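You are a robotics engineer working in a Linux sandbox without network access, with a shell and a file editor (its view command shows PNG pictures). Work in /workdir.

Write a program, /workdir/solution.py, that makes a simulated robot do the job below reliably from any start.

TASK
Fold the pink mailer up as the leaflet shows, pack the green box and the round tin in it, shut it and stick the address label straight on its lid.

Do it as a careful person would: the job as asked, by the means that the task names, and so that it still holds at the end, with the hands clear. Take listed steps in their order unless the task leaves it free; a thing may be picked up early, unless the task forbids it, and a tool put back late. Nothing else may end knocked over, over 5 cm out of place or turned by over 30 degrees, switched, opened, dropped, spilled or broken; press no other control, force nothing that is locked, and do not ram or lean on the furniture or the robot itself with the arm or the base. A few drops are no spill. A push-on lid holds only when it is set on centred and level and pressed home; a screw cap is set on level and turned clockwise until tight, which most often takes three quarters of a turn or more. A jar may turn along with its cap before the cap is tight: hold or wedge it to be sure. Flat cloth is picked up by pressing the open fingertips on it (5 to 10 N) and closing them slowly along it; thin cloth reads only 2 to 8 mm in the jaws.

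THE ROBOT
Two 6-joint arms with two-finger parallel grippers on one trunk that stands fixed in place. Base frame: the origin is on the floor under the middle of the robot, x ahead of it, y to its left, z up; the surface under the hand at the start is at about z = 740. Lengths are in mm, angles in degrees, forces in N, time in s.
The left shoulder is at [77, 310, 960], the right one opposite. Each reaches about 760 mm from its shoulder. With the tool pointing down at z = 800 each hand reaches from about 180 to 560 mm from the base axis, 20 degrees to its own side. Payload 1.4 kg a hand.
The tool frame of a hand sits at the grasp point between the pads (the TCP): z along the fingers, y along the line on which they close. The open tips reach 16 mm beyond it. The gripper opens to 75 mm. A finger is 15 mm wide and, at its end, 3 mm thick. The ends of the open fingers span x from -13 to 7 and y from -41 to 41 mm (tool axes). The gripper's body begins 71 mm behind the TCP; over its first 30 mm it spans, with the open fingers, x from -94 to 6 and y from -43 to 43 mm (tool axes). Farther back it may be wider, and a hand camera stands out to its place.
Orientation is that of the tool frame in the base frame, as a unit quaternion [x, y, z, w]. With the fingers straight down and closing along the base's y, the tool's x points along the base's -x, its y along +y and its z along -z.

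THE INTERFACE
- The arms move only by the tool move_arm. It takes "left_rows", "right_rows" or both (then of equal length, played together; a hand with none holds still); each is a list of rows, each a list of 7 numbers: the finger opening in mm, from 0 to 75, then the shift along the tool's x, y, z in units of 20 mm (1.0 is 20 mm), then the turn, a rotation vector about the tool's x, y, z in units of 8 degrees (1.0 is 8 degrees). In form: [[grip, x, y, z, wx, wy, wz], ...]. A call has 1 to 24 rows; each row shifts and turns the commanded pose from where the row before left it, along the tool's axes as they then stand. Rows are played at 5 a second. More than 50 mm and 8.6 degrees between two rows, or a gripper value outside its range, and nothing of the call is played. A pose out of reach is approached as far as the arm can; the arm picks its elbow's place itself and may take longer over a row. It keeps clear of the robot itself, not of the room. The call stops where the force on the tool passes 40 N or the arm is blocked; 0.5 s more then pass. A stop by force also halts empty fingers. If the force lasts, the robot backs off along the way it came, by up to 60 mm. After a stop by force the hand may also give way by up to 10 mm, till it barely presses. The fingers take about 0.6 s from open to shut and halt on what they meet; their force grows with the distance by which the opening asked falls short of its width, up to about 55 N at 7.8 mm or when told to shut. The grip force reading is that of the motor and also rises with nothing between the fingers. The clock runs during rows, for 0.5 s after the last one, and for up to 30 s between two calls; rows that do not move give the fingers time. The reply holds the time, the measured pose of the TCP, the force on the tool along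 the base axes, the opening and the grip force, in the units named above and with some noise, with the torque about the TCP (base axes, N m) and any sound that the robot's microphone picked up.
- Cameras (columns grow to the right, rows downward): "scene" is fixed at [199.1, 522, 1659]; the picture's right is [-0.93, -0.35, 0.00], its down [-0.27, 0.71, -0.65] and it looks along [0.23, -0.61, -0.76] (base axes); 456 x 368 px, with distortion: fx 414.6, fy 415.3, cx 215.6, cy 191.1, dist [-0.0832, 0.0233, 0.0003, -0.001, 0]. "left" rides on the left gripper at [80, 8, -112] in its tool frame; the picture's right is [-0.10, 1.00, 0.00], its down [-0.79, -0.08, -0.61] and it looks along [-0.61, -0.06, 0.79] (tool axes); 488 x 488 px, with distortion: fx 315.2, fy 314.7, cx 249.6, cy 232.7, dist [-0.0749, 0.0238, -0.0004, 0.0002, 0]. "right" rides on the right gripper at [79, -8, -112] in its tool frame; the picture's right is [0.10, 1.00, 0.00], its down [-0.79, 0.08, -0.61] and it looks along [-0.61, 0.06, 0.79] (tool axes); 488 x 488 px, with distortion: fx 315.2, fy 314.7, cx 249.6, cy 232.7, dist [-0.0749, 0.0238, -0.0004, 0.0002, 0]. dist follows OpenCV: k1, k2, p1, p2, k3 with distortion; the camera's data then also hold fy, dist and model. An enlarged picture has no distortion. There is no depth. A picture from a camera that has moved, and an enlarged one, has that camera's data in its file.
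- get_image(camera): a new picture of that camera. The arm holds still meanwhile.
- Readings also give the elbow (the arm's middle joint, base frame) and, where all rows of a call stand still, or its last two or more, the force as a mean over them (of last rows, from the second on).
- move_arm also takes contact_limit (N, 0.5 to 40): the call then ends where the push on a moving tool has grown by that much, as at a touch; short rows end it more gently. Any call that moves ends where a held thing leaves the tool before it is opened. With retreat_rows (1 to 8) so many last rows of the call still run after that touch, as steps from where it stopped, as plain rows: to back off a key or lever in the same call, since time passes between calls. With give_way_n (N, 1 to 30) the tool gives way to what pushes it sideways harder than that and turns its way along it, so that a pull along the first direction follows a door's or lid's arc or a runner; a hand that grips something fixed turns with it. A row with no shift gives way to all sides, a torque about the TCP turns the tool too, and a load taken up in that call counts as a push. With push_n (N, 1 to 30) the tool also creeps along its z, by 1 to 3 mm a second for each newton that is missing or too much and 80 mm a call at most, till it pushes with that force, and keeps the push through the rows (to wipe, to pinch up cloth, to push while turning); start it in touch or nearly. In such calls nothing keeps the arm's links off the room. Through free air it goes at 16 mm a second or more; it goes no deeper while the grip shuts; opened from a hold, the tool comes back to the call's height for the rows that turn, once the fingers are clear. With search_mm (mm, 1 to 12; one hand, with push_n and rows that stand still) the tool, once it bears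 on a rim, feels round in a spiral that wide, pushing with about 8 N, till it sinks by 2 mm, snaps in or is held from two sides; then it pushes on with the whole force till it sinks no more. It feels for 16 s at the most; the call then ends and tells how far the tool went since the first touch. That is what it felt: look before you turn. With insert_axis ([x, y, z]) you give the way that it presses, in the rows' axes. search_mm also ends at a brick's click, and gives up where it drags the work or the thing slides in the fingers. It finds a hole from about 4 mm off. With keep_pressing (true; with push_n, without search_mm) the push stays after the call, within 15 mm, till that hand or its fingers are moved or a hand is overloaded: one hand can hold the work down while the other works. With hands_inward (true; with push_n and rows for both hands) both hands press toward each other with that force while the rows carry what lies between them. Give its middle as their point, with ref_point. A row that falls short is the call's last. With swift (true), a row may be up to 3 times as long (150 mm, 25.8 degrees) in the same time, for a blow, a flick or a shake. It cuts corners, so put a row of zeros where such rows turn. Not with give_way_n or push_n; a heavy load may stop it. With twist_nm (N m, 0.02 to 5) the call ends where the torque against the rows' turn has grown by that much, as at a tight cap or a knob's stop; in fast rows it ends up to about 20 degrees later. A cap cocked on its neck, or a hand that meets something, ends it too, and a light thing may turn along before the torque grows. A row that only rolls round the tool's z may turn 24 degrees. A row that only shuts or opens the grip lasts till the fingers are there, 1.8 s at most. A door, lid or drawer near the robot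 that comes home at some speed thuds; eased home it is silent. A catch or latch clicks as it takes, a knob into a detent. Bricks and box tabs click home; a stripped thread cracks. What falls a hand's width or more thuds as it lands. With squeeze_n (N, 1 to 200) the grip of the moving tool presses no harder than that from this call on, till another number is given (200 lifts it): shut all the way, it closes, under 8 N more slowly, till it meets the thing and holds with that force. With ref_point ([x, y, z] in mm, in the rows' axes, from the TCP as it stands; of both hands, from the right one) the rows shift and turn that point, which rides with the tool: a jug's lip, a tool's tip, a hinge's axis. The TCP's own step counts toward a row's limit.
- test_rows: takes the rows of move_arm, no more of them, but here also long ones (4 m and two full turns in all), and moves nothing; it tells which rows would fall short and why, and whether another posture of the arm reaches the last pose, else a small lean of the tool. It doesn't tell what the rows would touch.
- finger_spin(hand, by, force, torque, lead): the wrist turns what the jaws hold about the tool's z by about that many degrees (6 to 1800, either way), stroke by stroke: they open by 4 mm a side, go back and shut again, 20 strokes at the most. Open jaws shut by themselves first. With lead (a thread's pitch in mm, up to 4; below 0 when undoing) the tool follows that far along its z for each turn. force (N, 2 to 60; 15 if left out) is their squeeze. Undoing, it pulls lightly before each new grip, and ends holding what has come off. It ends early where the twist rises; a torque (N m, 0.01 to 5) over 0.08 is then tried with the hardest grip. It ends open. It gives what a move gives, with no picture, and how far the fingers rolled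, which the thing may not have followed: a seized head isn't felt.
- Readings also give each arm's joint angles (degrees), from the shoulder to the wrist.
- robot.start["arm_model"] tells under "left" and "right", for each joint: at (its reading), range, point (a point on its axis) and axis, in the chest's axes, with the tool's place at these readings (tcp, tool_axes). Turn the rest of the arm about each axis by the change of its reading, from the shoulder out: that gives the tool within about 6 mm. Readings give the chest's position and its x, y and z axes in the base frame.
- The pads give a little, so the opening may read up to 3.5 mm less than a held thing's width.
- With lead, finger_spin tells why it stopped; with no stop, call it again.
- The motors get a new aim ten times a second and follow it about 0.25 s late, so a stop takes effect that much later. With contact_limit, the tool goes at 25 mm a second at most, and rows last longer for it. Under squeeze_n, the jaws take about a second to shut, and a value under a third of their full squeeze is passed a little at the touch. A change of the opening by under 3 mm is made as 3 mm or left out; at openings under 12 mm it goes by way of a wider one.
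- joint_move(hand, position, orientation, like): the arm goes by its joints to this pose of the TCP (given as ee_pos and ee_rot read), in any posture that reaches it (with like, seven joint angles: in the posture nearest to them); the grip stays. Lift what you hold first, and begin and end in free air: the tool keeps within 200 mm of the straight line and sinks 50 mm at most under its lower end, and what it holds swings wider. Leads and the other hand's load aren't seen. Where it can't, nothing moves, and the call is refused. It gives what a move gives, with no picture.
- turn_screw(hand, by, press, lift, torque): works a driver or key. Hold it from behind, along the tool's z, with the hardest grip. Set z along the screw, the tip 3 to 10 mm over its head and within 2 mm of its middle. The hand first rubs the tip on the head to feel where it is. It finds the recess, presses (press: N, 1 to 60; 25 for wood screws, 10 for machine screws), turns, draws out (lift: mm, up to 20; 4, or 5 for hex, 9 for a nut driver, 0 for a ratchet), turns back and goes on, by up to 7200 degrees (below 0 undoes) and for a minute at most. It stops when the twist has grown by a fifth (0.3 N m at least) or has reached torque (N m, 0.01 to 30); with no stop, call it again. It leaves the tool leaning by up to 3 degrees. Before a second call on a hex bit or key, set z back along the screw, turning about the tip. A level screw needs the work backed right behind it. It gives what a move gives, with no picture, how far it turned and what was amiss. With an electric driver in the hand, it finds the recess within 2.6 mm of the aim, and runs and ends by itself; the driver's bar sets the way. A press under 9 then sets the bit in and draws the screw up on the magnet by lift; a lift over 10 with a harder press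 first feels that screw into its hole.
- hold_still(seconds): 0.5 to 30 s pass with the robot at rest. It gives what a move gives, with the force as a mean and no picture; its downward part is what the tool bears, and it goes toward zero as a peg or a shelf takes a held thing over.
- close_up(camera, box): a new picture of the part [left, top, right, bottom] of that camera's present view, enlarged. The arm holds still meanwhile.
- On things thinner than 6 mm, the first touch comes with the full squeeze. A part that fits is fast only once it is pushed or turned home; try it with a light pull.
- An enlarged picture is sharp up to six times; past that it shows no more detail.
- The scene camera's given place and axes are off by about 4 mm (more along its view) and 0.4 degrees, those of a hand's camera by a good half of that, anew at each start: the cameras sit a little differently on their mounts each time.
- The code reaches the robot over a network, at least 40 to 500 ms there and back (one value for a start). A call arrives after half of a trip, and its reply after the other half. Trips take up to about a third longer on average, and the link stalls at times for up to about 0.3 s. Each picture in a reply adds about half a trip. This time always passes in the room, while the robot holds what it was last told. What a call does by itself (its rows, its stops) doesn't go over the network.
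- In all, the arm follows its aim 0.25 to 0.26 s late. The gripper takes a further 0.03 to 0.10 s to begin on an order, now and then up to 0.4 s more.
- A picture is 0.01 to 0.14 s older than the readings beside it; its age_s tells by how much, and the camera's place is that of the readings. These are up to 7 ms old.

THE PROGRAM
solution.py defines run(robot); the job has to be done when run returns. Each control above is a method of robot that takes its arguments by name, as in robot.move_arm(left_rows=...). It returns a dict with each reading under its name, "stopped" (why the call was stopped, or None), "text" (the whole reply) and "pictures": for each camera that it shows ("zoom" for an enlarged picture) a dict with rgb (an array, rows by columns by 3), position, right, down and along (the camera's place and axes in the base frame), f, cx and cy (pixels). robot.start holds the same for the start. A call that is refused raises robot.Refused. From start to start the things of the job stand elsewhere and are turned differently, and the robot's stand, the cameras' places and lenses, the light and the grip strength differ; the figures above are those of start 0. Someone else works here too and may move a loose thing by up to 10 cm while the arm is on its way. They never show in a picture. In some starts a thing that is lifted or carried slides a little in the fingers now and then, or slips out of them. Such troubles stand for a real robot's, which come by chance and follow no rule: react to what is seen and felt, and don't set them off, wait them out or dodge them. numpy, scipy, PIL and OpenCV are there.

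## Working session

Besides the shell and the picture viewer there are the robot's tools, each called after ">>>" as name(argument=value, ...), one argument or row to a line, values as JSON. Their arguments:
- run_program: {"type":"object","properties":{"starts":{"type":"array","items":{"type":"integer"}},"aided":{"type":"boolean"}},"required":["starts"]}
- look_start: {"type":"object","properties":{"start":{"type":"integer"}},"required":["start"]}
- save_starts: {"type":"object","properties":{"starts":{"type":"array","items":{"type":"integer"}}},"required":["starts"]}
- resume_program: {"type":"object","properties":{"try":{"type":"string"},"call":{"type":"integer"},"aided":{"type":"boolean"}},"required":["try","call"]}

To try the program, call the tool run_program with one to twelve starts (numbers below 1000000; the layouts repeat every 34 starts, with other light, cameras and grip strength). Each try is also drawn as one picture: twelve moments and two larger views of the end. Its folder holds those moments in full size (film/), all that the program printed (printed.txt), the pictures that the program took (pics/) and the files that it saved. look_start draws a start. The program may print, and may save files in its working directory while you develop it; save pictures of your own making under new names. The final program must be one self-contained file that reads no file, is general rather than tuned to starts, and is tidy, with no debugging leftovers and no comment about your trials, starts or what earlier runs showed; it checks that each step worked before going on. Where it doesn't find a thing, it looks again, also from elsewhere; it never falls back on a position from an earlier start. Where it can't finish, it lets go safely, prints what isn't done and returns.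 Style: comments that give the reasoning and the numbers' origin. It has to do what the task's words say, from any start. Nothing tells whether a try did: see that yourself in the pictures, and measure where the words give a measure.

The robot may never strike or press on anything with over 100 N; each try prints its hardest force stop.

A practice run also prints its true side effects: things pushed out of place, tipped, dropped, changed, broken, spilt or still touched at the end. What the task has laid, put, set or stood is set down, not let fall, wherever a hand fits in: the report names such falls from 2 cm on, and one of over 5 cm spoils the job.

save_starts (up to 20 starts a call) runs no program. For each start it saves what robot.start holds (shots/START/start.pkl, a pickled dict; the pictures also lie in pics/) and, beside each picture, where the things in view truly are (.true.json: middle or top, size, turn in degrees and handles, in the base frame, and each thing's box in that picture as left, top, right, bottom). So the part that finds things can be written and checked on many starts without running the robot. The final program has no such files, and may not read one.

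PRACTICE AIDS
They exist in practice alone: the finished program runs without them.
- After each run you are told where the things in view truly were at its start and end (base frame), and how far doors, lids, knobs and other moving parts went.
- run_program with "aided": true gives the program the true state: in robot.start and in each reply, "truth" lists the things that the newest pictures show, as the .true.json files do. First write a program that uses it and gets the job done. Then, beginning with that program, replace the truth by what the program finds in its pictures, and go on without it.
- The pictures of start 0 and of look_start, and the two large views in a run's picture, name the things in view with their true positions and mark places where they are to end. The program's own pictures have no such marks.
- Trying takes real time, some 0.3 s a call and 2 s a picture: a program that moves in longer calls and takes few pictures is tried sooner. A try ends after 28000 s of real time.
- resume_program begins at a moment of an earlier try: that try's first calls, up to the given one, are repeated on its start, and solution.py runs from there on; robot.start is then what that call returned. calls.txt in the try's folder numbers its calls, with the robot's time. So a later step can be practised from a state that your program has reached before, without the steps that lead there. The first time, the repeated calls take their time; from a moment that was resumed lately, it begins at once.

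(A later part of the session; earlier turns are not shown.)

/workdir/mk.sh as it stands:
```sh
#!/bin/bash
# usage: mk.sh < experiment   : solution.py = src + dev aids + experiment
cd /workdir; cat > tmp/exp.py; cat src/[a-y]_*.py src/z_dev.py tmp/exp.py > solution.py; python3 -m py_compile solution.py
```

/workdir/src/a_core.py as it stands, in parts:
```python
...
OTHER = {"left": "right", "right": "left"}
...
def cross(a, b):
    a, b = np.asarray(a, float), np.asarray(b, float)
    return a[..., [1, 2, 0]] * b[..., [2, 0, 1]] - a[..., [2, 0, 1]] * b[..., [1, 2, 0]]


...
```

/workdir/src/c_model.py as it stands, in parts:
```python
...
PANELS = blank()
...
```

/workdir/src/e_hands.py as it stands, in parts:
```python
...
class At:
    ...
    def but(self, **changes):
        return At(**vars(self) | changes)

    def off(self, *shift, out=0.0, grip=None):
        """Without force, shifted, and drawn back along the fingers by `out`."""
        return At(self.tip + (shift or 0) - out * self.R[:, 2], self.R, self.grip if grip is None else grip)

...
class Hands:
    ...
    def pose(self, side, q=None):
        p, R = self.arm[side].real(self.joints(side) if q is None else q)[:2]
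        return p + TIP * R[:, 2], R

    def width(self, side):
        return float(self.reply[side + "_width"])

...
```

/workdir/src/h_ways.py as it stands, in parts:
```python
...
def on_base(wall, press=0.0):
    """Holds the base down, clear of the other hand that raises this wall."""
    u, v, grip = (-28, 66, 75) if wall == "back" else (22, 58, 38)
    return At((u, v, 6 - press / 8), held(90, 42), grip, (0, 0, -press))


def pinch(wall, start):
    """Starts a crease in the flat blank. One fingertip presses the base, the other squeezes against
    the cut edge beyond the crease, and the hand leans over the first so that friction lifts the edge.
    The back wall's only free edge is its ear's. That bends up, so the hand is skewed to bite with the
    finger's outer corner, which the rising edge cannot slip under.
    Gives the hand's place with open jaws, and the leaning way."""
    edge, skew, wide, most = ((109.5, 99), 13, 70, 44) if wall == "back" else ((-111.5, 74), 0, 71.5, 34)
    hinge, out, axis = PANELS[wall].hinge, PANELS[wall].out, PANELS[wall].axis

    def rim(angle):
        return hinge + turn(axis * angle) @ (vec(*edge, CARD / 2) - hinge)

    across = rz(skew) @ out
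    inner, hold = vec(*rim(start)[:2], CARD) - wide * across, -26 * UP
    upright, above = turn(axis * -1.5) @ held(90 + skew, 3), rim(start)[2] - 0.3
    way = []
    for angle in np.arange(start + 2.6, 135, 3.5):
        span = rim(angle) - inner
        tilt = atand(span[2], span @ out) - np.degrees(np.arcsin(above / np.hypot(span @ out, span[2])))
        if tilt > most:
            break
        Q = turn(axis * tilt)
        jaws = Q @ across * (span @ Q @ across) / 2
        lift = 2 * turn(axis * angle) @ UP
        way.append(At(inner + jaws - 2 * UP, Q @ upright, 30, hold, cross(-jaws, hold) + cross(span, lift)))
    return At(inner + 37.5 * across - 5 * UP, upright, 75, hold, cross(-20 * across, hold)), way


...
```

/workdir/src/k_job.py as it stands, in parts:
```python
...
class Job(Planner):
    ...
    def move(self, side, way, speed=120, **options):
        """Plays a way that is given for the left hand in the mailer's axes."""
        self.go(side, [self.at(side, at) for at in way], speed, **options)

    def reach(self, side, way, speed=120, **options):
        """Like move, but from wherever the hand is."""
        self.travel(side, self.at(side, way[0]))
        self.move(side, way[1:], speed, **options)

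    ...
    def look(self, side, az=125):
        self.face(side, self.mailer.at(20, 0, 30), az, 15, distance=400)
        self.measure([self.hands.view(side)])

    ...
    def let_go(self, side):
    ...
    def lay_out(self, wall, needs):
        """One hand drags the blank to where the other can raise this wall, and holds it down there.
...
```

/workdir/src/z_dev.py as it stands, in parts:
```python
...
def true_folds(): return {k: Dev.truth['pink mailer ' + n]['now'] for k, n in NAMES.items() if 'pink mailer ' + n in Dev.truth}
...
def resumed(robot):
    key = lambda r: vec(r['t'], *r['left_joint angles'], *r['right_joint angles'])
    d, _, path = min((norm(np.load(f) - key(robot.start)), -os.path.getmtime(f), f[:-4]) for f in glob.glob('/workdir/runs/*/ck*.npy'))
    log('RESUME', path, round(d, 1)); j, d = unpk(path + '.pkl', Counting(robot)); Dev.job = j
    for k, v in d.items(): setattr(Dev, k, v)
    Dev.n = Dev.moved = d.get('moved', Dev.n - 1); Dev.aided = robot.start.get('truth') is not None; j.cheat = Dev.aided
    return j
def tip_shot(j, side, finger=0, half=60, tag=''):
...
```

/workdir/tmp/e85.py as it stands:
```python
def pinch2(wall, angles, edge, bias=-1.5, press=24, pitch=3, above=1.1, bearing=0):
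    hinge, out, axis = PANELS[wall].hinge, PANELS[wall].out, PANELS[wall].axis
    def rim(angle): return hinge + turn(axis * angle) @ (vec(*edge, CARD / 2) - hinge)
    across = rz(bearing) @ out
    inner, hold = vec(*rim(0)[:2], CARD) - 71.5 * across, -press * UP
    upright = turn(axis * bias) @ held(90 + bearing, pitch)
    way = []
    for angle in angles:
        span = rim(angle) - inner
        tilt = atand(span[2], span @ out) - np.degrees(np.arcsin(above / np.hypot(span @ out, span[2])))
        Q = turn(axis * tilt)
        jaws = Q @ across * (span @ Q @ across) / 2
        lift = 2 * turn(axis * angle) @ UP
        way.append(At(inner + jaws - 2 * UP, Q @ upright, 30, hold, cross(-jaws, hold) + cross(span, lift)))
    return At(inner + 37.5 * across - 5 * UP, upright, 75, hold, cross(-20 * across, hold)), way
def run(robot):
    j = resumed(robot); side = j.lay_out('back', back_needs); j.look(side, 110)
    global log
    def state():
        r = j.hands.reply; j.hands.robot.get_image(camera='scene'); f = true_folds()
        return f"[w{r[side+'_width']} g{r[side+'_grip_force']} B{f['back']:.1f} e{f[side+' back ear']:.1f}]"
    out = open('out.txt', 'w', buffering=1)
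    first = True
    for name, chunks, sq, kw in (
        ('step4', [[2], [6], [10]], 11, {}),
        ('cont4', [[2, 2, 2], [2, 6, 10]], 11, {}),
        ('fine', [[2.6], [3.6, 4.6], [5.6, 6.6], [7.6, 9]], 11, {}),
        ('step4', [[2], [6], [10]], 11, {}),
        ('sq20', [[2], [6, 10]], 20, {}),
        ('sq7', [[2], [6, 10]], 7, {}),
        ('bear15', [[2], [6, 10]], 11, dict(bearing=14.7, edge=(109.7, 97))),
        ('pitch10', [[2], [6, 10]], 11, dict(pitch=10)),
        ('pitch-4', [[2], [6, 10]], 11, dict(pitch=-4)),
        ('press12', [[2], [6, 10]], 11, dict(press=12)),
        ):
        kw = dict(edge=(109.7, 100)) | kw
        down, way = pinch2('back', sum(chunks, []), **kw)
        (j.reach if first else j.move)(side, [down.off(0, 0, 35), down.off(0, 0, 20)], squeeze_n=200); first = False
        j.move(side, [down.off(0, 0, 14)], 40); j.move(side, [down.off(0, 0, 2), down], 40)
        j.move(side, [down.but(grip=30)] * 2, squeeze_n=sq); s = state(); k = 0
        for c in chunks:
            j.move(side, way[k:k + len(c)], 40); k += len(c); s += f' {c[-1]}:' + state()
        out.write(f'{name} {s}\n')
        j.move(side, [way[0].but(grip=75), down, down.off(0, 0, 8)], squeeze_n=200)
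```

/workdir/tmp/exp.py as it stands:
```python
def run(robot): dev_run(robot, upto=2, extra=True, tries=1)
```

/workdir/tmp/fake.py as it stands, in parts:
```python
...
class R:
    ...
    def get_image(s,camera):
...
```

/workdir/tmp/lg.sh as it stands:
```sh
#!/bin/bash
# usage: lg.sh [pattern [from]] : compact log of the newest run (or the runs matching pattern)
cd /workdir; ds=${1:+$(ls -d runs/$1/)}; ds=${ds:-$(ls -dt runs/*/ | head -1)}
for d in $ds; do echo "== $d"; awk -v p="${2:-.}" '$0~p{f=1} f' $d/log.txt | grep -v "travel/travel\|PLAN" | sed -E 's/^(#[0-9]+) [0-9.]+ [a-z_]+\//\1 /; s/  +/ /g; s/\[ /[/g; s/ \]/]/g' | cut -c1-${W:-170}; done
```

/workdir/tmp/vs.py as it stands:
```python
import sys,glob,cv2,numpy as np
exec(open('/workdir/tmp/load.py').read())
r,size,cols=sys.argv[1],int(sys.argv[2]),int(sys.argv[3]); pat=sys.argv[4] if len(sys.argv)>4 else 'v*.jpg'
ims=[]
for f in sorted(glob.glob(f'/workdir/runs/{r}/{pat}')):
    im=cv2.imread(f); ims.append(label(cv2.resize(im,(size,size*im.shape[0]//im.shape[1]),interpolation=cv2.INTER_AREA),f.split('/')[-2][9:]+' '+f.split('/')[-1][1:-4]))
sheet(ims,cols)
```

```bash
cd /workdir; for s in 39 48; do tmp/lg.sh "089*$s" | grep -E "start_crease L(13|26|2 .* w)|>>" | head -12; done; ls runs/089_start39/film | head -20; ls start0/pics; ls tmp/*.png | head -30
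```

```text
#69 start_crease L13 at [74.2 91.7 -5.7] d [-3.6 -0. -3.5] r [0. 0.9 -0.1] F [4.4 -4.8 25.3] 
#70 start_crease L2 at [72.3 91.4 -5.3] d [-5.5 -0.2 -3.1] r [-0.1 1. -0.1] F [3.2 -3.5 26.] w 70.9 
#72 start_crease L26 at [48.8 88. 6.2] d [-15.2 -2.5 -16.4] r [0. 3.9 -1.3] F [0.4 -3.9 19.8] w 31.7 
#73 >> [323.5 -71.7 2.8] tilt 0 Lbe=1
#82 start_crease L13 at [74.7 92.6 -5.3] d [-3.1 0.9 -3.1] r [0. 0.8 0.] F [3.9 -4.6 26.1] 
#83 start_crease L2 at [73.4 91.9 -5.3] d [-4.4 0.2 -3.1] r [-0. 1. 0.] F [0.9 -1.5 25.5] w 70.6 
#85 start_crease L26 at [46.7 87.4 5.6] d [-17.3 -3.2 -17.] r [0.1 4.2 -1.7] F [-0.6 -3.8 19.8] w 28.4 
#86 >> [323.5 -71.7 2.8] tilt 0 Lbe=1
#95 start_crease L13 at [73.1 92.9 -5.6] d [-4.8 1.3 -3.4] r [0.1 1. -0.3] F [4.3 -5.8 25.5] 
#96 start_crease L2 at [71.6 93.1 -6.] d [-6.2 1.5 -3.8] r [0.2 1. -0.2] F [3. -2.5 25.3] w 71.6 
#98 start_crease L26 at [54.9 93.3 7.4] d [-9.1 2.8 -15.2] r [0.3 2.1 -1.] F [3. -3.3 17.6] w 31.7 
#99 >> [321.5 -71.8 3.8] tilt 0 B=9 Lbe=9
#71 start_crease L13 at [75.8 92.4 -1.] d [-2.1 0.7 1.2] r [-0.4 0.7 -0.1] F [1.6 -0.1 27.1] 
#72 start_crease L2 at [74.8 91.6 -1.1] d [-3. -0.1 1.1] r [-0.5 0.8 0.1] F [0.2 0.2 27.2] w 71.4 
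#74 start_crease L26 at [55.6 90.2 10.1] d [-8.4 -0.3 -12.4] r [-0.6 2.7 -0.8] F [0.5 -0.2 21.3] w 29.6 
#75 >> [337.2 -49.3 3.] tilt 0 
#84 start_crease L13 at [75.6 90.9 -1.1] d [-2.2 -0.8 1.1] r [-0. 0.7 -0.2] F [-3. 2.3 27.5] 
#85 start_crease L2 at [75.7 91.5 -0.8] d [-2.2 -0.2 1.4] r [-0.2 0.9 0.1] F [1.4 -0.9 26.] w 70.3 
#87 start_crease L26 at [56. 90.4 10.5] d [-8. -0.1 -12.1] r [-0.3 2.6 -0.7] F [0.8 -1. 20.7] w 30.8 
#88 >> [337.2 -49.3 3.] tilt 0 B=2 Lbe=4
#97 start_crease L13 at [75.7 92.9 -0.9] d [-2.2 1.2 1.3] r [-0.2 0.8 0.2] F [-0.2 0.4 29.1] 
#98 start_crease L2 at [74.1 92.2 -1.2] d [-3.7 0.5 1.] r [-0.2 0.8 0.1] F [0.5 -0.8 28.5] w 71.8 
#100 start_crease L26 at [69.3 92.5 19.] d [5.4 2. -3.5] r [-0.8 -0.3 0.2] F [6.1 -0.9 19.9] w 54.0 
#101 >> [337.2 -49.3 3.] tilt 0 B=37 Lbe=31 Lw=-1
00_0s.png
01_23s.png
02_43s.png
03_67s.png
04_79s.png
05_99s.png
06_114s.png
07_135s.png
08_155s.png
09_190s.png
10_206s.png
11_230s.png
000_left.json
000_left.png
000_right.json
000_right.png
000_scene.json
000_scene.png
tmp/a.png
tmp/b.png
tmp/m0.png
tmp/m1.png
tmp/m2.png
tmp/rect.png
tmp/s0.png
```

View /workdir/runs/089_start39/film.png

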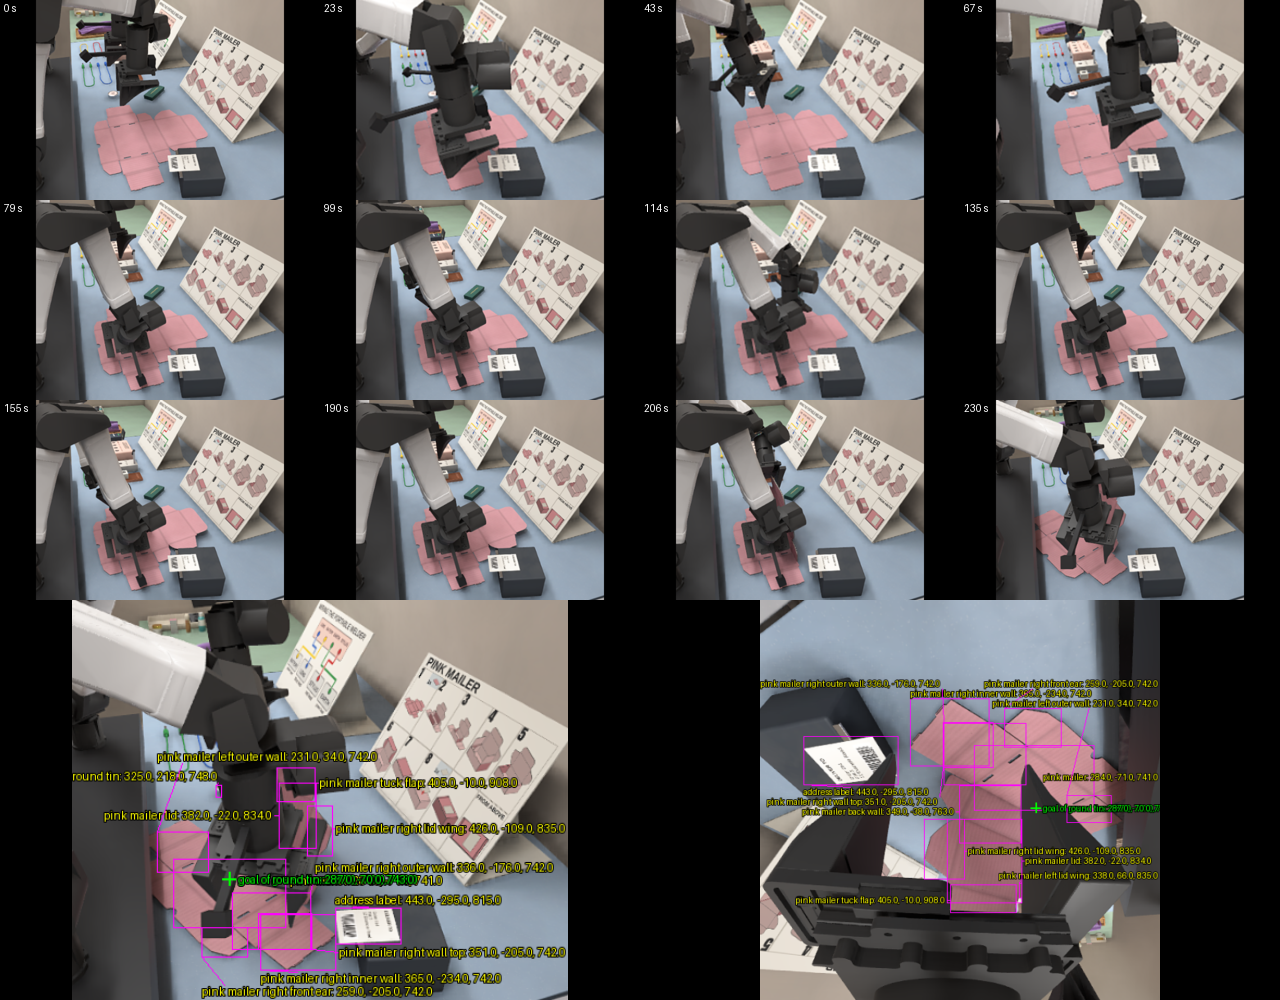

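```bash
cd /workdir; python3 - <<'E'
s=open('tmp/e85.py').read()
a=s.index("def run(robot)")
s=s[:a].replace("bearing=0):","bearing=0, wide=71.5):").replace("71.5 * across","wide * across")+'''
def run(robot):
    j = resumed(robot); side = j.lay_out('back', back_needs); j.move('right', [on_base('back', 8)]); j.look(side, 110)
    def state(wall):
        r = j.hands.reply; j.hands.robot.get_image(camera='scene'); f = true_folds()
        return f"[w{r[side+'_width']} g{r[side+'_grip_force']:.0f} B{f[wall]:.1f} e{f[side+' '+wall+' ear']:.0f}]"
    out = open('out.txt', 'w', buffering=1)
    for name, wall, sq, kw in (
        ('back14', 'back', 14, dict(bearing=13, edge=(109.5, 99), wide=70)),
        ('back22', 'back', 22, dict(bearing=13, edge=(109.5, 99), wide=70)),
        ('back9 pitch12', 'back', 12, dict(bearing=9, edge=(109.5, 99), wide=70, pitch=12)),
        ):
        down, way = pinch2(wall, np.arange(2.6, 28, 3.5), press=22, **kw)
        j.reach(side, [down.off(0, 0, 35), down.off(0, 0, 20)], squeeze_n=200)
        j.move(side, [down.off(0, 0, 14)], 40); j.move(side, [down.off(0, 0, 2), down], 40)
        j.move(side, [down.but(grip=30)] * 2, squeeze_n=sq); s = state(wall)
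        j.move(side, way[:2], 40)
        for k, at in enumerate(way[2:]):
            j.move(side, [at], 40); s += f' {9.6+3.5*k:.0f}:' + state(wall)
            if j.hands.width(side) < 60: break
            if name == 'back14': tip_shot(j, side, 1, 25)
        j.move(side, [way[0].but(grip=75), down, down.off(0, 0, 8)], squeeze_n=200)
        out.write(f'{name} {s} rest {state(wall)}\\n')
'''
open('tmp/e90.py','w').write(s)
E
./mk.sh < tmp/e90.py
```

```text
(no output)
```

>>> resume_program(
  try="080_start39",
  call=56,
  aided=true,
)

```text
start 39: the program ran to its end; ended at 148 s after 69 calls; force stops 0; side effects: mo mailer is still touched; mo mailer front is still touched; picture: runs/090_start39/film.png
truly, at the start (base frame, mm): pink mailer middle [338.0, -79.0, 741.0], turned -88.0 degrees; green box middle [502.0, 187.0, 749.0], turned -137.0 degrees; pink mailer inside top [342.0, -79.0, 743.0], turned -88.0 degrees; round tin middle [325.0, 218.0, 748.0], turned -100.0 degrees; address label middle [443.0, -295.0, 815.0], turned -103.0 degrees; pink mailer left inner wall middle [331.0, 102.0, 741.0], turned to 0.0 degrees (shut 90.0, open 0.0); pink mailer left wall top middle [332.0, 70.0, 741.0], turned to 0.0 degrees (shut 90.0, open 0.0); pink mailer front wall middle [255.0, -82.0, 741.0], turned to 0.0 degrees (shut 90.0, open 0.0); pink mailer right outer wall middle [342.0, -197.0, 741.0], turned to -0.0 degrees (shut 90.0, open 0.0); pink mailer right front ear middle [260.0, -191.0, 741.0], turned to -0.0 degrees (shut 90.0, open 0.0); pink mailer left outer wall middle [333.0, 38.0, 741.0], turned to -0.0 degrees (shut 90.0, open 0.0); pink mailer right wall top middle [343.0, -229.0, 741.0], turned to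 0.0 degrees (shut 90.0, open 0.0); pink mailer back wall middle [421.0, -76.0, 741.0], turned to -0.0 degrees (shut 90.0, open 0.0); pink mailer right back ear middle [423.0, -185.0, 741.0], turned to 0.0 degrees (shut 90.0, open 0.0); pink mailer left front ear middle [252.0, 26.0, 741.0], turned to -0.0 degrees (shut 90.0, open 0.0); pink mailer right inner wall middle [344.0, -261.0, 741.0], turned to 0.0 degrees (shut 90.0, open 0.0)
truly, at the end (base frame, mm): pink mailer middle [338.0, -79.0, 741.0], turned -88.0 degrees; green box middle [502.0, 187.0, 749.0], turned -137.0 degrees; pink mailer inside top [342.0, -78.0, 743.0], turned -88.0 degrees; round tin middle [325.0, 218.0, 748.0], turned -100.0 degrees; address label middle [443.0, -295.0, 815.0], turned -103.0 degrees; pink mailer left back ear middle [415.0, 33.0, 746.0], turned to 7.5 degrees (shut 90.0, open 0.0); pink mailer right outer wall middle [342.0, -196.0, 742.0], turned to 0.0 degrees (shut 90.0, open 0.0); pink mailer right front ear middle [260.0, -190.0, 742.0], turned to 0.0 degrees (shut 90.0, open 0.0); pink mailer right wall top middle [343.0, -228.0, 742.0], turned to -0.0 degrees (shut 90.0, open 0.0); pink mailer left lid wing middle [498.0, 26.0, 745.0], turned to -1.3 degrees (shut 90.0, open 0.0); pink mailer left outer wall middle [333.0, 39.0, 742.0], turned to 0.0 degrees (shut 90.0, open 0.0); pink mailer front wall middle [255.0, -82.0, 741.0], turned to 0.0 degrees (shut 90.0, open 0.0); pink mailer back wall middle [421.0, -75.0, 743.0], turned to 2.3 degrees (shut 90.0, open 0.0); pink mailer left wall top middle [332.0, 71.0, 742.0], turned to 0.0 degrees (shut 90.0, open 0.0); pink mailer right inner wall middle [345.0, -260.0, 742.0], turned to -0.0 degrees (shut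 90.0, open 0.0); pink mailer right back ear middle [423.0, -184.0, 743.0], turned to 0.0 degrees (shut 90.0, open 0.0)
truly, parts that move: pink mailer left inner wall turns from 90 (shut) to 0 (open) degrees: 0 at the start, 0 to 0 on the way, -0 at the end; pink mailer left wall top turns from 90 (shut) to 0 (open) degrees: 0 at the start, 0 to 0 on the way, 0 at the end; pink mailer front wall turns from 90 (shut) to 0 (open) degrees: 0 at the start, 0 to 0 on the way, 0 at the end; pink mailer right outer wall turns from 90 (shut) to 0 (open) degrees: -0 at the start, -0 to -0 on the way, 0 at the end; pink mailer right front ear turns from 90 (shut) to 0 (open) degrees: -0 at the start, -0 to -0 on the way, 0 at the end; pink mailer left outer wall turns from 90 (shut) to 0 (open) degrees: -0 at the start, -0 to -0 on the way, 0 at the end; pink mailer right wall top turns from 90 (shut) to 0 (open) degrees: 0 at the start, 0 to 0 on the way, -0 at the end; pink mailer back wall turns from 90 (shut) to 0 (open) degrees: -0 at the start, -0 to 19.3 on the way, 2.3 at the end
```

```bash
cd /workdir; d=$(ls -dt runs/*/ | head -1); cat $d/out.txt; python3 tmp/vs.py '090*' 400 3
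```

```text
back14 [w72.4 g10 B0.0 e0] 10:[w72.0 g8 B5.0 e8] 13:[w71.6 g14 B7.5 e11] 17:[w71.3 g11 B10.5 e13] 20:[w70.9 g10 B12.5 e17] 24:[w70.6 g9 B14.7 e21] 27:[w64.1 g6 B15.2 e25] rest [w74.9 g0 B0.5 e7]
back22 [w63.7 g19 B1.8 e7] 10:[w52.2 g19 B8.2 e10] rest [w74.9 g0 B0.8 e9]
back9 pitch12 [w68.8 g10 B0.9 e9] 10:[w68.8 g7 B7.6 e13] 13:[w67.3 g8 B10.1 e16] 17:[w67.0 g8 B12.7 e18] 20:[w63.7 g8 B14.7 e21] 24:[w63.7 g7 B17.4 e22] 27:[w57.2 g8 B19.2 e24] rest [w74.5 g0 B2.3 e8]
```

View /workdir/tmp/a.png

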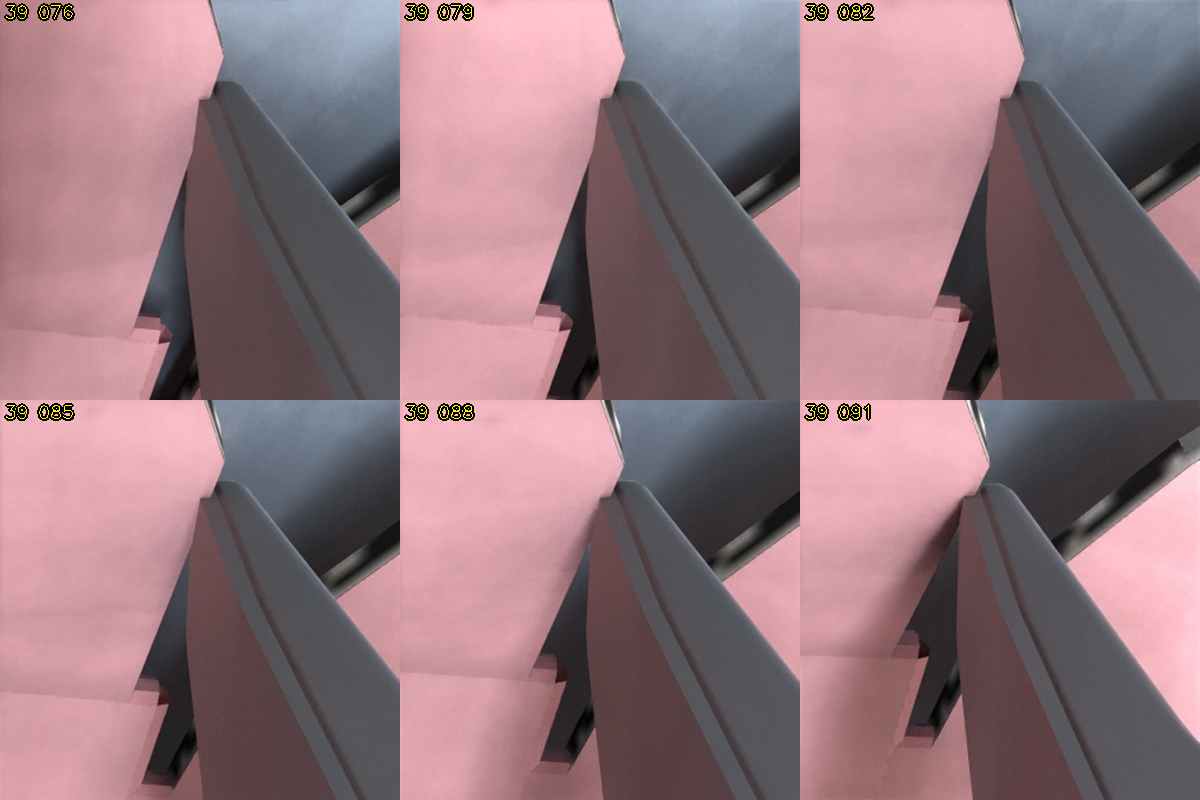

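```bash
cd /workdir; python3 - <<'E'
s=open('tmp/e90.py').read()
a=s.index("def run(robot)")
s=s[:a].replace("wide=71.5):","wide=71.5, pull=0):").replace("30, hold, cross(-jaws, hold) + cross(span, lift)","30, hold - pull * out, cross(-jaws, hold - pull * out) + cross(span, lift)")+'''
def run(robot):
    j = resumed(robot); out = open('out.txt', 'w', buffering=1)
    def state(wall):
        r = j.hands.reply; j.hands.robot.get_image(camera='scene'); f = true_folds(); p, R = j.hands.pose(side)
        inner = (p - j.mailer.origin) @ j.mailer.R - PANELS[wall].out * abs(R[:, 1] @ j.mailer.R[:, 0]) * j.hands.width(side) / 2
        return f"[w{r[side+'_width']:.0f} g{r[side+'_grip_force']:.0f} u{inner[0]:.0f} B{f[wall]:.0f} e{f[side+' '+wall+' ear']:.0f}]"
    back = dict(bearing=11, edge=(109.5, 99), wide=70); front = dict(edge=(-111.5, 74))
    for wall, trials in (('back', ((6, back), (7, back | dict(pull=6)))), ('front', ((6, front), (8, front | dict(pull=6)), (12, front | dict(pull=10))))):
        side = j.lay_out(wall, back_needs if wall == 'back' else front_needs); j.move(OTHER[side], [on_base(wall, 10)]); j.look(side, 110)
        for sq, kw in trials:
            down, way = pinch2(wall, np.arange(2.6, 42, 3.5), press=22, **kw)
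            j.reach(side, [down.off(0, 0, 35), down.off(0, 0, 20)], squeeze_n=200)
            j.move(side, [down.off(0, 0, 14)], 40); j.move(side, [down.off(0, 0, 2), down], 40)
            j.move(side, [down.but(grip=30)] * 2, squeeze_n=sq); s = state(wall)
            for k in range(0, len(way), 2):
                j.move(side, way[k:k + 2], 40); s += f' {6+3.5*k:.0f}:' + state(wall)
                if true_folds()[wall] < 1 and k: break
            j.move(side, [j.hands.goal[side].but(tip=way[k].tip, R=way[k].R, grip=75, push=way[k].push, twist=way[k].twist), way[0].off(0, 0, 30, grip=75)], squeeze_n=200)
            out.write(f'{wall} {side} {sq} {kw.get("pull")} {s} rest {state(wall)}\\n')
            if true_folds()[wall] > 5: break
        j.let_go(OTHER[side]); j.look(side, 110)
'''
open('tmp/e91.py','w').write(s)
E
./mk.sh < tmp/e91.py
```

```text
(no output)
```

>>> resume_program(
  try="080_start39",
  call=56,
  aided=true,
)

```text
start 39: the program ran to its end; ended at 193 s after 95 calls; force stops 0; side effects: none; picture: runs/091_start39/film.png
truly, at the start (base frame, mm): pink mailer middle [338.0, -79.0, 741.0], turned -88.0 degrees; green box middle [502.0, 187.0, 749.0], turned -137.0 degrees; pink mailer inside top [342.0, -79.0, 743.0], turned -88.0 degrees; round tin middle [325.0, 218.0, 748.0], turned -100.0 degrees; address label middle [443.0, -295.0, 815.0], turned -103.0 degrees; pink mailer left inner wall middle [331.0, 102.0, 741.0], turned to 0.0 degrees (shut 90.0, open 0.0); pink mailer left wall top middle [332.0, 70.0, 741.0], turned to 0.0 degrees (shut 90.0, open 0.0); pink mailer front wall middle [255.0, -82.0, 741.0], turned to 0.0 degrees (shut 90.0, open 0.0); pink mailer right outer wall middle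 [342.0, -197.0, 741.0], turned to -0.0 degrees (shut 90.0, open 0.0); pink mailer right front ear middle [260.0, -191.0, 741.0], turned to -0.0 degrees (shut 90.0, open 0.0); pink mailer left outer wall middle [333.0, 38.0, 741.0], turned to -0.0 degrees (shut 90.0, open 0.0); pink mailer right wall top middle [343.0, -229.0, 741.0], turned to 0.0 degrees (shut 90.0, open 0.0); pink mailer back wall middle [421.0, -76.0, 741.0], turned to -0.0 degrees (shut 90.0, open 0.0); pink mailer right back ear middle [423.0, -185.0, 741.0], turned to 0.0 degrees (shut 90.0, open 0.0); pink mailer left front ear middle [252.0, 26.0, 741.0], turned to -0.0 degrees (shut 90.0, open 0.0); pink mailer right inner wall middle [344.0, -261.0, 741.0], turned to 0.0 degrees (shut 90.0, open 0.0)
truly, at the end (base frame, mm): pink mailer middle [348.0, -77.0, 741.0], turned -91.0 degrees; green box middle [502.0, 187.0, 749.0], turned -137.0 degrees; pink mailer inside top [352.0, -77.0, 743.0], turned -91.0 degrees; round tin middle [325.0, 218.0, 748.0], turned -100.0 degrees; address label middle [443.0, -295.0, 815.0], turned -103.0 degrees; pink mailer left outer wall middle [350.0, 41.0, 742.0], turned to 0.0 degrees (shut 90.0, open 0.0); pink mailer left wall top middle [351.0, 73.0, 742.0], turned to 0.0 degrees (shut 90.0, open 0.0); pink mailer left inner wall middle [352.0, 105.0, 742.0], turned to -0.0 degrees (shut 90.0, open 0.0); pink mailer left back ear middle [431.0, 30.0, 748.0], turned to 7.4 degrees (shut 90.0, open 0.0); pink mailer left front ear middle [269.0, 33.0, 742.0], turned to 0.0 degrees (shut 90.0, open 0.0); pink mailer left lid wing middle [514.0, 19.0, 756.0], turned to -0.0 degrees (shut 90.0, open 0.0); pink mailer back wall middle [431.0, -78.0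, 746.0], turned to 8.1 degrees (shut 90.0, open 0.0); pink mailer front wall middle [266.0, -75.0, 742.0], turned to 0.1 degrees (shut 90.0, open 0.0); pink mailer lid middle [512.0, -79.0, 756.0], turned to -0.9 degrees (shut 90.0, open 0.0); pink mailer right wall top middle [346.0, -226.0, 742.0], turned to -0.0 degrees (shut 90.0, open 0.0); pink mailer right outer wall middle [346.0, -194.0, 742.0], turned to 0.1 degrees (shut 90.0, open 0.0)
truly, parts that move: pink mailer left inner wall turns from 90 (shut) to 0 (open) degrees: 0 at the start, 0 to 0 on the way, -0 at the end; pink mailer left wall top turns from 90 (shut) to 0 (open) degrees: 0 at the start, 0 to 0 on the way, 0 at the end; pink mailer front wall turns from 90 (shut) to 0 (open) degrees: 0 at the start, 0 to 12 on the way, 0.1 at the end; pink mailer right outer wall turns from 90 (shut) to 0 (open) degrees: -0 at the start, -0 to 0.2 on the way, 0.1 at the end; pink mailer right front ear turns from 90 (shut) to 0 (open) degrees: -0 at the start, -0 to -0 on the way, 0 at the end; pink mailer left outer wall turns from 90 (shut) to 0 (open) degrees: -0 at the start, -0 to -0 on the way, 0 at the end; pink mailer right wall top turns from 90 (shut) to 0 (open) degrees: 0 at the start, 0 to 0 on the way, -0 at the end; pink mailer back wall turns from 90 (shut) to 0 (open) degrees: -0 at the start, -0 to 27.8 on the way, 8.1 at the end
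```

```bash
cd /workdir; d=$(ls -dt runs/*/ | head -1); cat $d/out.txt; grep "!" $d/log.txt | cut -c1-150
```

```text
back left 6 None [w73 g4 u39 B0 e0] 6:[w70 g6 u41 B3 e6] 13:[w70 g5 u38 B7 e11] 20:[w67 g9 u38 B12 e17] 27:[w66 g6 u37 B16 e22] 34:[w63 g6 u39 B23 e23] 41:[w59 g5 u40 B28 e23] rest [w75 g0 u37 B6 e7]
front right 6 None [w71 g8 u-43 B0 e0] 6:[w71 g8 u-43 B4 e0] 13:[w70 g6 u-42 B11 e0] 20:[w29 g0 u-52 B0 e0] rest [w75 g0 u-41 B0 e0]
front right 8 6 [w74 g9 u-44 B0 e0] 6:[w73 g8 u-40 B4 e0] 13:[w73 g6 u-39 B12 e0] 20:[w35 g0 u-39 B0 e0] rest [w75 g0 u-37 B0 e0]
front right 12 10 [w73 g10 u-43 B0 e0] 6:[w73 g9 u-39 B4 e0] 13:[w73 g15 u-37 B12 e0] 20:[w53 g0 u-36 B0 e0] rest [w75 g0 u-39 B0 e0]
    ! stopped in row 2 (right hand): the held thing left the tool; the commanded pose is now the measured one
```

```bash
cd /workdir; grep -h "j.pinch(" runs/0[3-6]*_start5/solution.py | sort | uniq -c | cut -c1-200; grep -h ">>" runs/051_start5/log.txt | head -4
python3 - <<'E'
s=open('/workdir/tmp/e91.py').read()
s=s.replace("(('back', ((6, back), (7, back | dict(pull=6)))), ('front', ((6, front), (8, front | dict(pull=6)), (12, front | dict(pull=10)))))",
"(('front', ((6, front | dict(bearing=-11, wide=70.5)), (6, front | dict(bearing=-11, wide=70.5, pitch=12)), (6, front | dict(bearing=-20, wide=69.5, pitch=12)), (6, front | dict(pitch=20)), (4, front | dict(bearing=-11, wide=70.5)))),)")
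open('/workdir/tmp/e92.py','w').write(s)
E
./mk.sh < tmp/e92.py
```

```text
      1         away=j.pinch('left','back',(41,79),(109.7,97),3,lean=40); tipshot(h,'left',70); h.move(left=away,options=dict(squeeze_n=200)); expect(j,back=10+5*k); j.look(); keep(j,f's{k}')
      1         away=j.pinch('right','right top',(-3,-139.5),(-3,-209.4),180,8,lean=50); h.move(right=away,options=dict(squeeze_n=200)); expect(j,right_inner=15+10*k); j.look(); keep(j,f's{k}')
      1         ok=j.pinch('right','front',(-111.5,-68),180,-90,14,lean=32,dwell=2); expect(j,front=13); j.look(); log('caught',ok)
      1         ok=j.pinch('right','right top',(-25,-209.4),-90,180,3,lean=32); expect(j,right_inner=16); j.look(); log('caught',ok)
      1     j.pinch('left','back',(41,79),(109.7,97),90,3,lean=44); expect(j,back=10); j.look(); keep(j,'s0')
      1     j.pinch('right','front',(-41.5,-45),(-111.5,-45),-90,10,lean=32); expect(j,front=13); j.look(); keep(j,'s0')
      1     j.pinch('right','front',(-41.5,-45),(-111.5,-45),-90,10,lean=32,press=22); expect(j,front=13); j.look(); keep(j,'s0')
      1     j.pinch('right','front',(-41.5,-60),(-111.5,-60),-90,12,lean=34); expect(j,front=13); j.look(); keep(j,'s1')
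#86   >> M[358.0, -81.0, 741.0] -2.0 tilt 0 Lbe=4 F=136 Lfe=-4 Rfe=-4 B=65 Lt=1 Rbe=-1 Lw=4
#88   >> M[358.0, -81.0, 741.0] -2.0 tilt 0 Lbe=4 F=140 Lfe=-10 Rfe=-10 B=65 Lt=1 Rbe=-1 Lw=4
#90   >> M[358.0, -81.0, 741.0] -2.0 tilt 0 Lbe=4 F=143 Lfe=-18 B=65 Rfe=-18 Lt=1 Rbe=-1
#92   >> M[358.0, -81.0, 741.0] -2.0 tilt 0 Lbe=4 F=144 Lfe=-19 B=65 Rfe=-19 Lt=1 Rbe=-1
```

>>> resume_program(
  try="080_start39",
  call=56,
  aided=true,
)

```text
start 39: the program crashed; ended at 86 s after 15 calls; force stops 0; side effects: mo mailer is still touched; picture: runs/092_start39/film.png
truly, at the start (base frame, mm): pink mailer middle [338.0, -79.0, 741.0], turned -88.0 degrees; green box middle [502.0, 187.0, 749.0], turned -137.0 degrees; pink mailer inside top [342.0, -79.0, 743.0], turned -88.0 degrees; round tin middle [325.0, 218.0, 748.0], turned -100.0 degrees; address label middle [443.0, -295.0, 815.0], turned -103.0 degrees; pink mailer left inner wall middle [331.0, 102.0, 741.0], turned to 0.0 degrees (shut 90.0, open 0.0); pink mailer left wall top middle [332.0, 70.0, 741.0], turned to 0.0 degrees (shut 90.0, open 0.0); pink mailer front wall middle [255.0, -82.0, 741.0], turned to 0.0 degrees (shut 90.0, open 0.0); pink mailer right outer wall middle [342.0, -197.0, 741.0], turned to -0.0 degrees (shut 90.0, open 0.0); pink mailer right front ear middle [260.0, -191.0, 741.0], turned to -0.0 degrees (shut 90.0, open 0.0); pink mailer left outer wall middle [333.0, 38.0, 741.0], turned to -0.0 degrees (shut 90.0, open 0.0); pink mailer right wall top middle [343.0, -229.0, 741.0], turned to 0.0 degrees (shut 90.0, open 0.0); pink mailer back wall middle [421.0, -76.0, 741.0], turned to -0.0 degrees (shut 90.0, open 0.0); pink mailer right back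 ear middle [423.0, -185.0, 741.0], turned to 0.0 degrees (shut 90.0, open 0.0); pink mailer left front ear middle [252.0, 26.0, 741.0], turned to -0.0 degrees (shut 90.0, open 0.0); pink mailer right inner wall middle [344.0, -261.0, 741.0], turned to 0.0 degrees (shut 90.0, open 0.0)
truly, at the end (base frame, mm): pink mailer middle [347.0, -76.0, 741.0], turned -89.0 degrees; green box middle [502.0, 187.0, 749.0], turned -137.0 degrees; pink mailer inside top [351.0, -76.0, 743.0], turned -89.0 degrees; address label middle [443.0, -295.0, 815.0], turned -103.0 degrees; pink mailer right front ear middle [267.0, -186.0, 742.0], turned to 0.0 degrees (shut 90.0, open 0.0); pink mailer left outer wall middle [346.0, 41.0, 742.0], turned to 0.0 degrees (shut 90.0, open 0.0); pink mailer left back ear middle [427.0, 33.0, 742.0], turned to 0.0 degrees (shut 90.0, open 0.0); pink mailer front wall middle [264.0, -77.0, 742.0], turned to 0.0 degrees (shut 90.0, open 0.0); pink mailer left wall top middle [345.0, 74.0, 742.0], turned to -0.0 degrees (shut 90.0, open 0.0); pink mailer back wall middle [430.0, -75.0, 742.0], turned to 0.0 degrees (shut 90.0, open 0.0); pink mailer right outer wall middle [348.0, -194.0, 742.0], turned to 0.1 degrees (shut 90.0, open 0.0); pink mailer left inner wall middle [345.0, 105.0, 742.0], turned to -0.0 degrees (shut 90.0, open 0.0); pink mailer right wall top middle [349.0, -226.0, 742.0], turned to 0.0 degrees (shut 90.0, open 0.0); pink mailer left front ear middle [264.0, 31.0, 742.0], turned to 0.0 degrees (shut 90.0, open 0.0); pink mailer right inner wall middle [349.0, -258.0, 742.0], turned to 0.0 degrees (shut 90.0, open 0.0); pink mailer left lid wing middle [511.0, 24.0, 742.0], turned to 0.0 degrees (shut 90.0, open 0.0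)
truly, parts that move: pink mailer left inner wall turns from 90 (shut) to 0 (open) degrees: 0 at the start, 0 to 0 on the way, -0 at the end; pink mailer left wall top turns from 90 (shut) to 0 (open) degrees: 0 at the start, 0 to 0 on the way, -0 at the end; pink mailer front wall turns from 90 (shut) to 0 (open) degrees: 0 at the start, 0 to 0 on the way, 0 at the end; pink mailer right outer wall turns from 90 (shut) to 0 (open) degrees: -0 at the start, -0 to 0.1 on the way, 0.1 at the end; pink mailer right front ear turns from 90 (shut) to 0 (open) degrees: -0 at the start, -0 to -0 on the way, 0 at the end; pink mailer left outer wall turns from 90 (shut) to 0 (open) degrees: -0 at the start, -0 to -0 on the way, 0 at the end; pink mailer right wall top turns from 90 (shut) to 0 (open) degrees: 0 at the start, 0 to 0 on the way, 0 at the end; pink mailer back wall turns from 90 (shut) to 0 (open) degrees: -0 at the start, -0 to -0 on the way, 0 at the end
Traceback (most recent call last):
  File "solution.py", line 2068, in run
    j.move(side, [down.off(0, 0, 14)], 40); j.move(side, [down.off(0, 0, 2), down], 40)
                                            ~~~~~~^^^^^^^^^^^^^^^^^^^^^^^^^^^^^^^^^^^^^
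  File "solution.py", line 1379, in move
    self.go(side, [self.at(side, at) for at in way], speed, **options)
    ~~~~~~~^^^^^^^^^^^^^^^^^^^^^^^^^^^^^^^^^^^^^^^^^^^^^^^^^^^^^^^^^^^
  File "solution.py", line 1083, in go
    self.play({side: self.hands.track(side, way, speed)}, **options)
    ~~~~~~~~~^^^^^^^^^^^^^^^^^^^^^^^^^^^^^^^^^^^^^^^^^^^^^^^^^^^^^^^
  File "solution.py", line 1080, in play
    raise Failed(why)
<run_path>.Failed: out of reach, approached as far as the arm can: row 8 (row 8: the arm would meet the robot's body; short by 5.0 mm and 1.0 degrees)
```

```bash
cd /workdir; d=$(ls -dt runs/*/ | head -1); cat $d/out.txt; grep "!" $d/log.txt | cut -c1-150
```

```text
    ! right hand out of reach, approached as far as the arm can: row 8 (row 8: the arm would meet the robot's body; short by 5.0 mm and 1.0 degrees)
```

```bash
cd /workdir; python3 - <<'E'
s=open('/workdir/tmp/e92.py').read()
s=s.replace("side = j.lay_out(wall, back_needs if wall == 'back' else front_needs)","side = j.lay_out(wall, lambda side: [(OTHER[side], on_base('front', 10))] + [(side, at) for _, kw in trials for d, w in [pinch2(wall, [41], press=22, **kw)] for at in (d, w[0])])")
s=s.replace("(6, front | dict(pitch=20))","(6, front | dict(pitch=14))")
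open('/workdir/tmp/e93.py','w').write(s)
E
./mk.sh < tmp/e93.py
```

```text
(no output)
```

>>> resume_program(
  try="080_start39",
  call=56,
  aided=true,
)

```text
start 39: the program crashed; ended at 106 s after 27 calls; force stops 0; side effects: mo mailer is still touched; picture: runs/093_start39/film.png
truly, at the start (base frame, mm): pink mailer middle [338.0, -79.0, 741.0], turned -88.0 degrees; green box middle [502.0, 187.0, 749.0], turned -137.0 degrees; pink mailer inside top [342.0, -79.0, 743.0], turned -88.0 degrees; round tin middle [325.0, 218.0, 748.0], turned -100.0 degrees; address label middle [443.0, -295.0, 815.0], turned -103.0 degrees; pink mailer left inner wall middle [331.0, 102.0, 741.0], turned to 0.0 degrees (shut 90.0, open 0.0); pink mailer left wall top middle [332.0, 70.0, 741.0], turned to 0.0 degrees (shut 90.0, open 0.0); pink mailer front wall middle [255.0, -82.0, 741.0], turned to 0.0 degrees (shut 90.0, open 0.0); pink mailer right outer wall middle [342.0, -197.0, 741.0], turned to -0.0 degrees (shut 90.0, open 0.0); pink mailer right front ear middle [260.0, -191.0, 741.0], turned to -0.0 degrees (shut 90.0, open 0.0); pink mailer left outer wall middle [333.0, 38.0, 741.0], turned to -0.0 degrees (shut 90.0, open 0.0); pink mailer right wall top middle [343.0, -229.0, 741.0], turned to 0.0 degrees (shut 90.0, open 0.0); pink mailer back wall middle [421.0, -76.0, 741.0], turned to -0.0 degrees (shut 90.0, open 0.0); pink mailer right back ear middle [423.0, -185.0, 741.0], turned to 0.0 degrees (shut 90.0, open 0.0); pink mailer left front ear middle [252.0, 26.0, 741.0], turned to -0.0 degrees (shut 90.0, open 0.0); pink mailer right inner wall middle [344.0, -261.0, 741.0], turned to 0.0 degrees (shut 90.0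, open 0.0)
truly, at the end (base frame, mm): pink mailer middle [361.0, -56.0, 741.0], turned -93.0 degrees; green box middle [502.0, 187.0, 749.0], turned -137.0 degrees; pink mailer inside top [365.0, -57.0, 743.0], turned -93.0 degrees; address label middle [443.0, -295.0, 815.0], turned -103.0 degrees; pink mailer right front ear middle [273.0, -160.0, 742.0], turned to 0.0 degrees (shut 90.0, open 0.0); pink mailer left outer wall middle [367.0, 61.0, 742.0], turned to 0.0 degrees (shut 90.0, open 0.0); pink mailer left back ear middle [448.0, 47.0, 742.0], turned to 0.0 degrees (shut 90.0, open 0.0); pink mailer front wall middle [278.0, -52.0, 742.0], turned to 0.2 degrees (shut 90.0, open 0.0); pink mailer left wall top middle [369.0, 93.0, 742.0], turned to -0.0 degrees (shut 90.0, open 0.0); pink mailer right outer wall middle [354.0, -174.0, 742.0], turned to 0.1 degrees (shut 90.0, open 0.0); pink mailer back wall middle [444.0, -61.0, 742.0], turned to 0.0 degrees (shut 90.0, open 0.0); pink mailer left inner wall middle [371.0, 125.0, 742.0], turned to -0.0 degrees (shut 90.0, open 0.0); pink mailer right wall top middle [352.0, -206.0, 742.0], turned to -0.0 degrees (shut 90.0, open 0.0); pink mailer left front ear middle [285.0, 57.0, 742.0], turned to 0.0 degrees (shut 90.0, open 0.0); pink mailer right inner wall middle [350.0, -238.0, 742.0], turned to -0.0 degrees (shut 90.0, open 0.0); pink mailer left lid wing middle [531.0, 32.0, 742.0], turned to 0.0 degrees (shut 90.0, open 0.0)
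truly, parts that move: pink mailer left inner wall turns from 90 (shut) to 0 (open) degrees: 0 at the start, 0 to 0 on the way, -0 at the end; pink mailer left wall top turns from 90 (shut) to 0 (open) degrees: 0 at the start, 0 to 0 on the way, -0 at the end; pink mailer front wall turns from 90 (shut) to 0 (open) degrees: 0 at the start, 0 to 4.7 on the way, 0.2 at the end; pink mailer right outer wall turns from 90 (shut) to 0 (open) degrees: -0 at the start, -0 to 0.1 on the way, 0.1 at the end; pink mailer right front ear turns from 90 (shut) to 0 (open) degrees: -0 at the start, -0 to -0 on the way, 0 at the end; pink mailer left outer wall turns from 90 (shut) to 0 (open) degrees: -0 at the start, -0 to -0 on the way, 0 at the end; pink mailer right wall top turns from 90 (shut) to 0 (open) degrees: 0 at the start, 0 to 0 on the way, -0 at the end; pink mailer back wall turns from 90 (shut) to 0 (open) degrees: -0 at the start, -0 to -0 on the way, 0 at the end
Traceback (most recent call last):
  File "solution.py", line 2068, in run
    j.move(side, [down.off(0, 0, 14)], 40); j.move(side, [down.off(0, 0, 2), down], 40)
                                            ~~~~~~^^^^^^^^^^^^^^^^^^^^^^^^^^^^^^^^^^^^^
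  File "solution.py", line 1379, in move
    self.go(side, [self.at(side, at) for at in way], speed, **options)
    ~~~~~~~^^^^^^^^^^^^^^^^^^^^^^^^^^^^^^^^^^^^^^^^^^^^^^^^^^^^^^^^^^^
  File "solution.py", line 1083, in go
    self.play({side: self.hands.track(side, way, speed)}, **options)
    ~~~~~~~~~^^^^^^^^^^^^^^^^^^^^^^^^^^^^^^^^^^^^^^^^^^^^^^^^^^^^^^^
  File "solution.py", line 1080, in play
    raise Failed(why)
<run_path>.Failed: out of reach, approached as far as the arm can: row 11 (row 11: the arm would meet the robot's body; short by 7.0 mm and 1.0 degrees)
```

```bash
cd /workdir; d=$(ls -dt runs/*/ | head -1); cat $d/out.txt; grep "!\|PLAN\|LOOK" $d/log.txt | cut -c1-150
```

```text
front right 6 None [w68 g6 u-49 B0 e0] 6:[w68 g5 u-48 B5 e0] 13:[w58 g0 u-49 B0 e0] rest [w75 g0 u-38 B0 e0]
   PLAN [323.5 -71.    2.8] -> [358.  -49.5 -13. ] cost 13 () 0.5s
   PLAN [323.5 -71.    2.8] -> [362.  -37.5   0. ] cost 5 () 0.5s
#67 LOOK r true [346.1 -48.7  -2.2] tilt 0  | moved [-17.  -12.   -2.1] | err [17.  12.   2.1] {} 0.0s
    ! right hand out of reach, approached as far as the arm can: row 11 (row 11: the arm would meet the robot's body; short by 7.0 mm and 1.0 degrees)
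```

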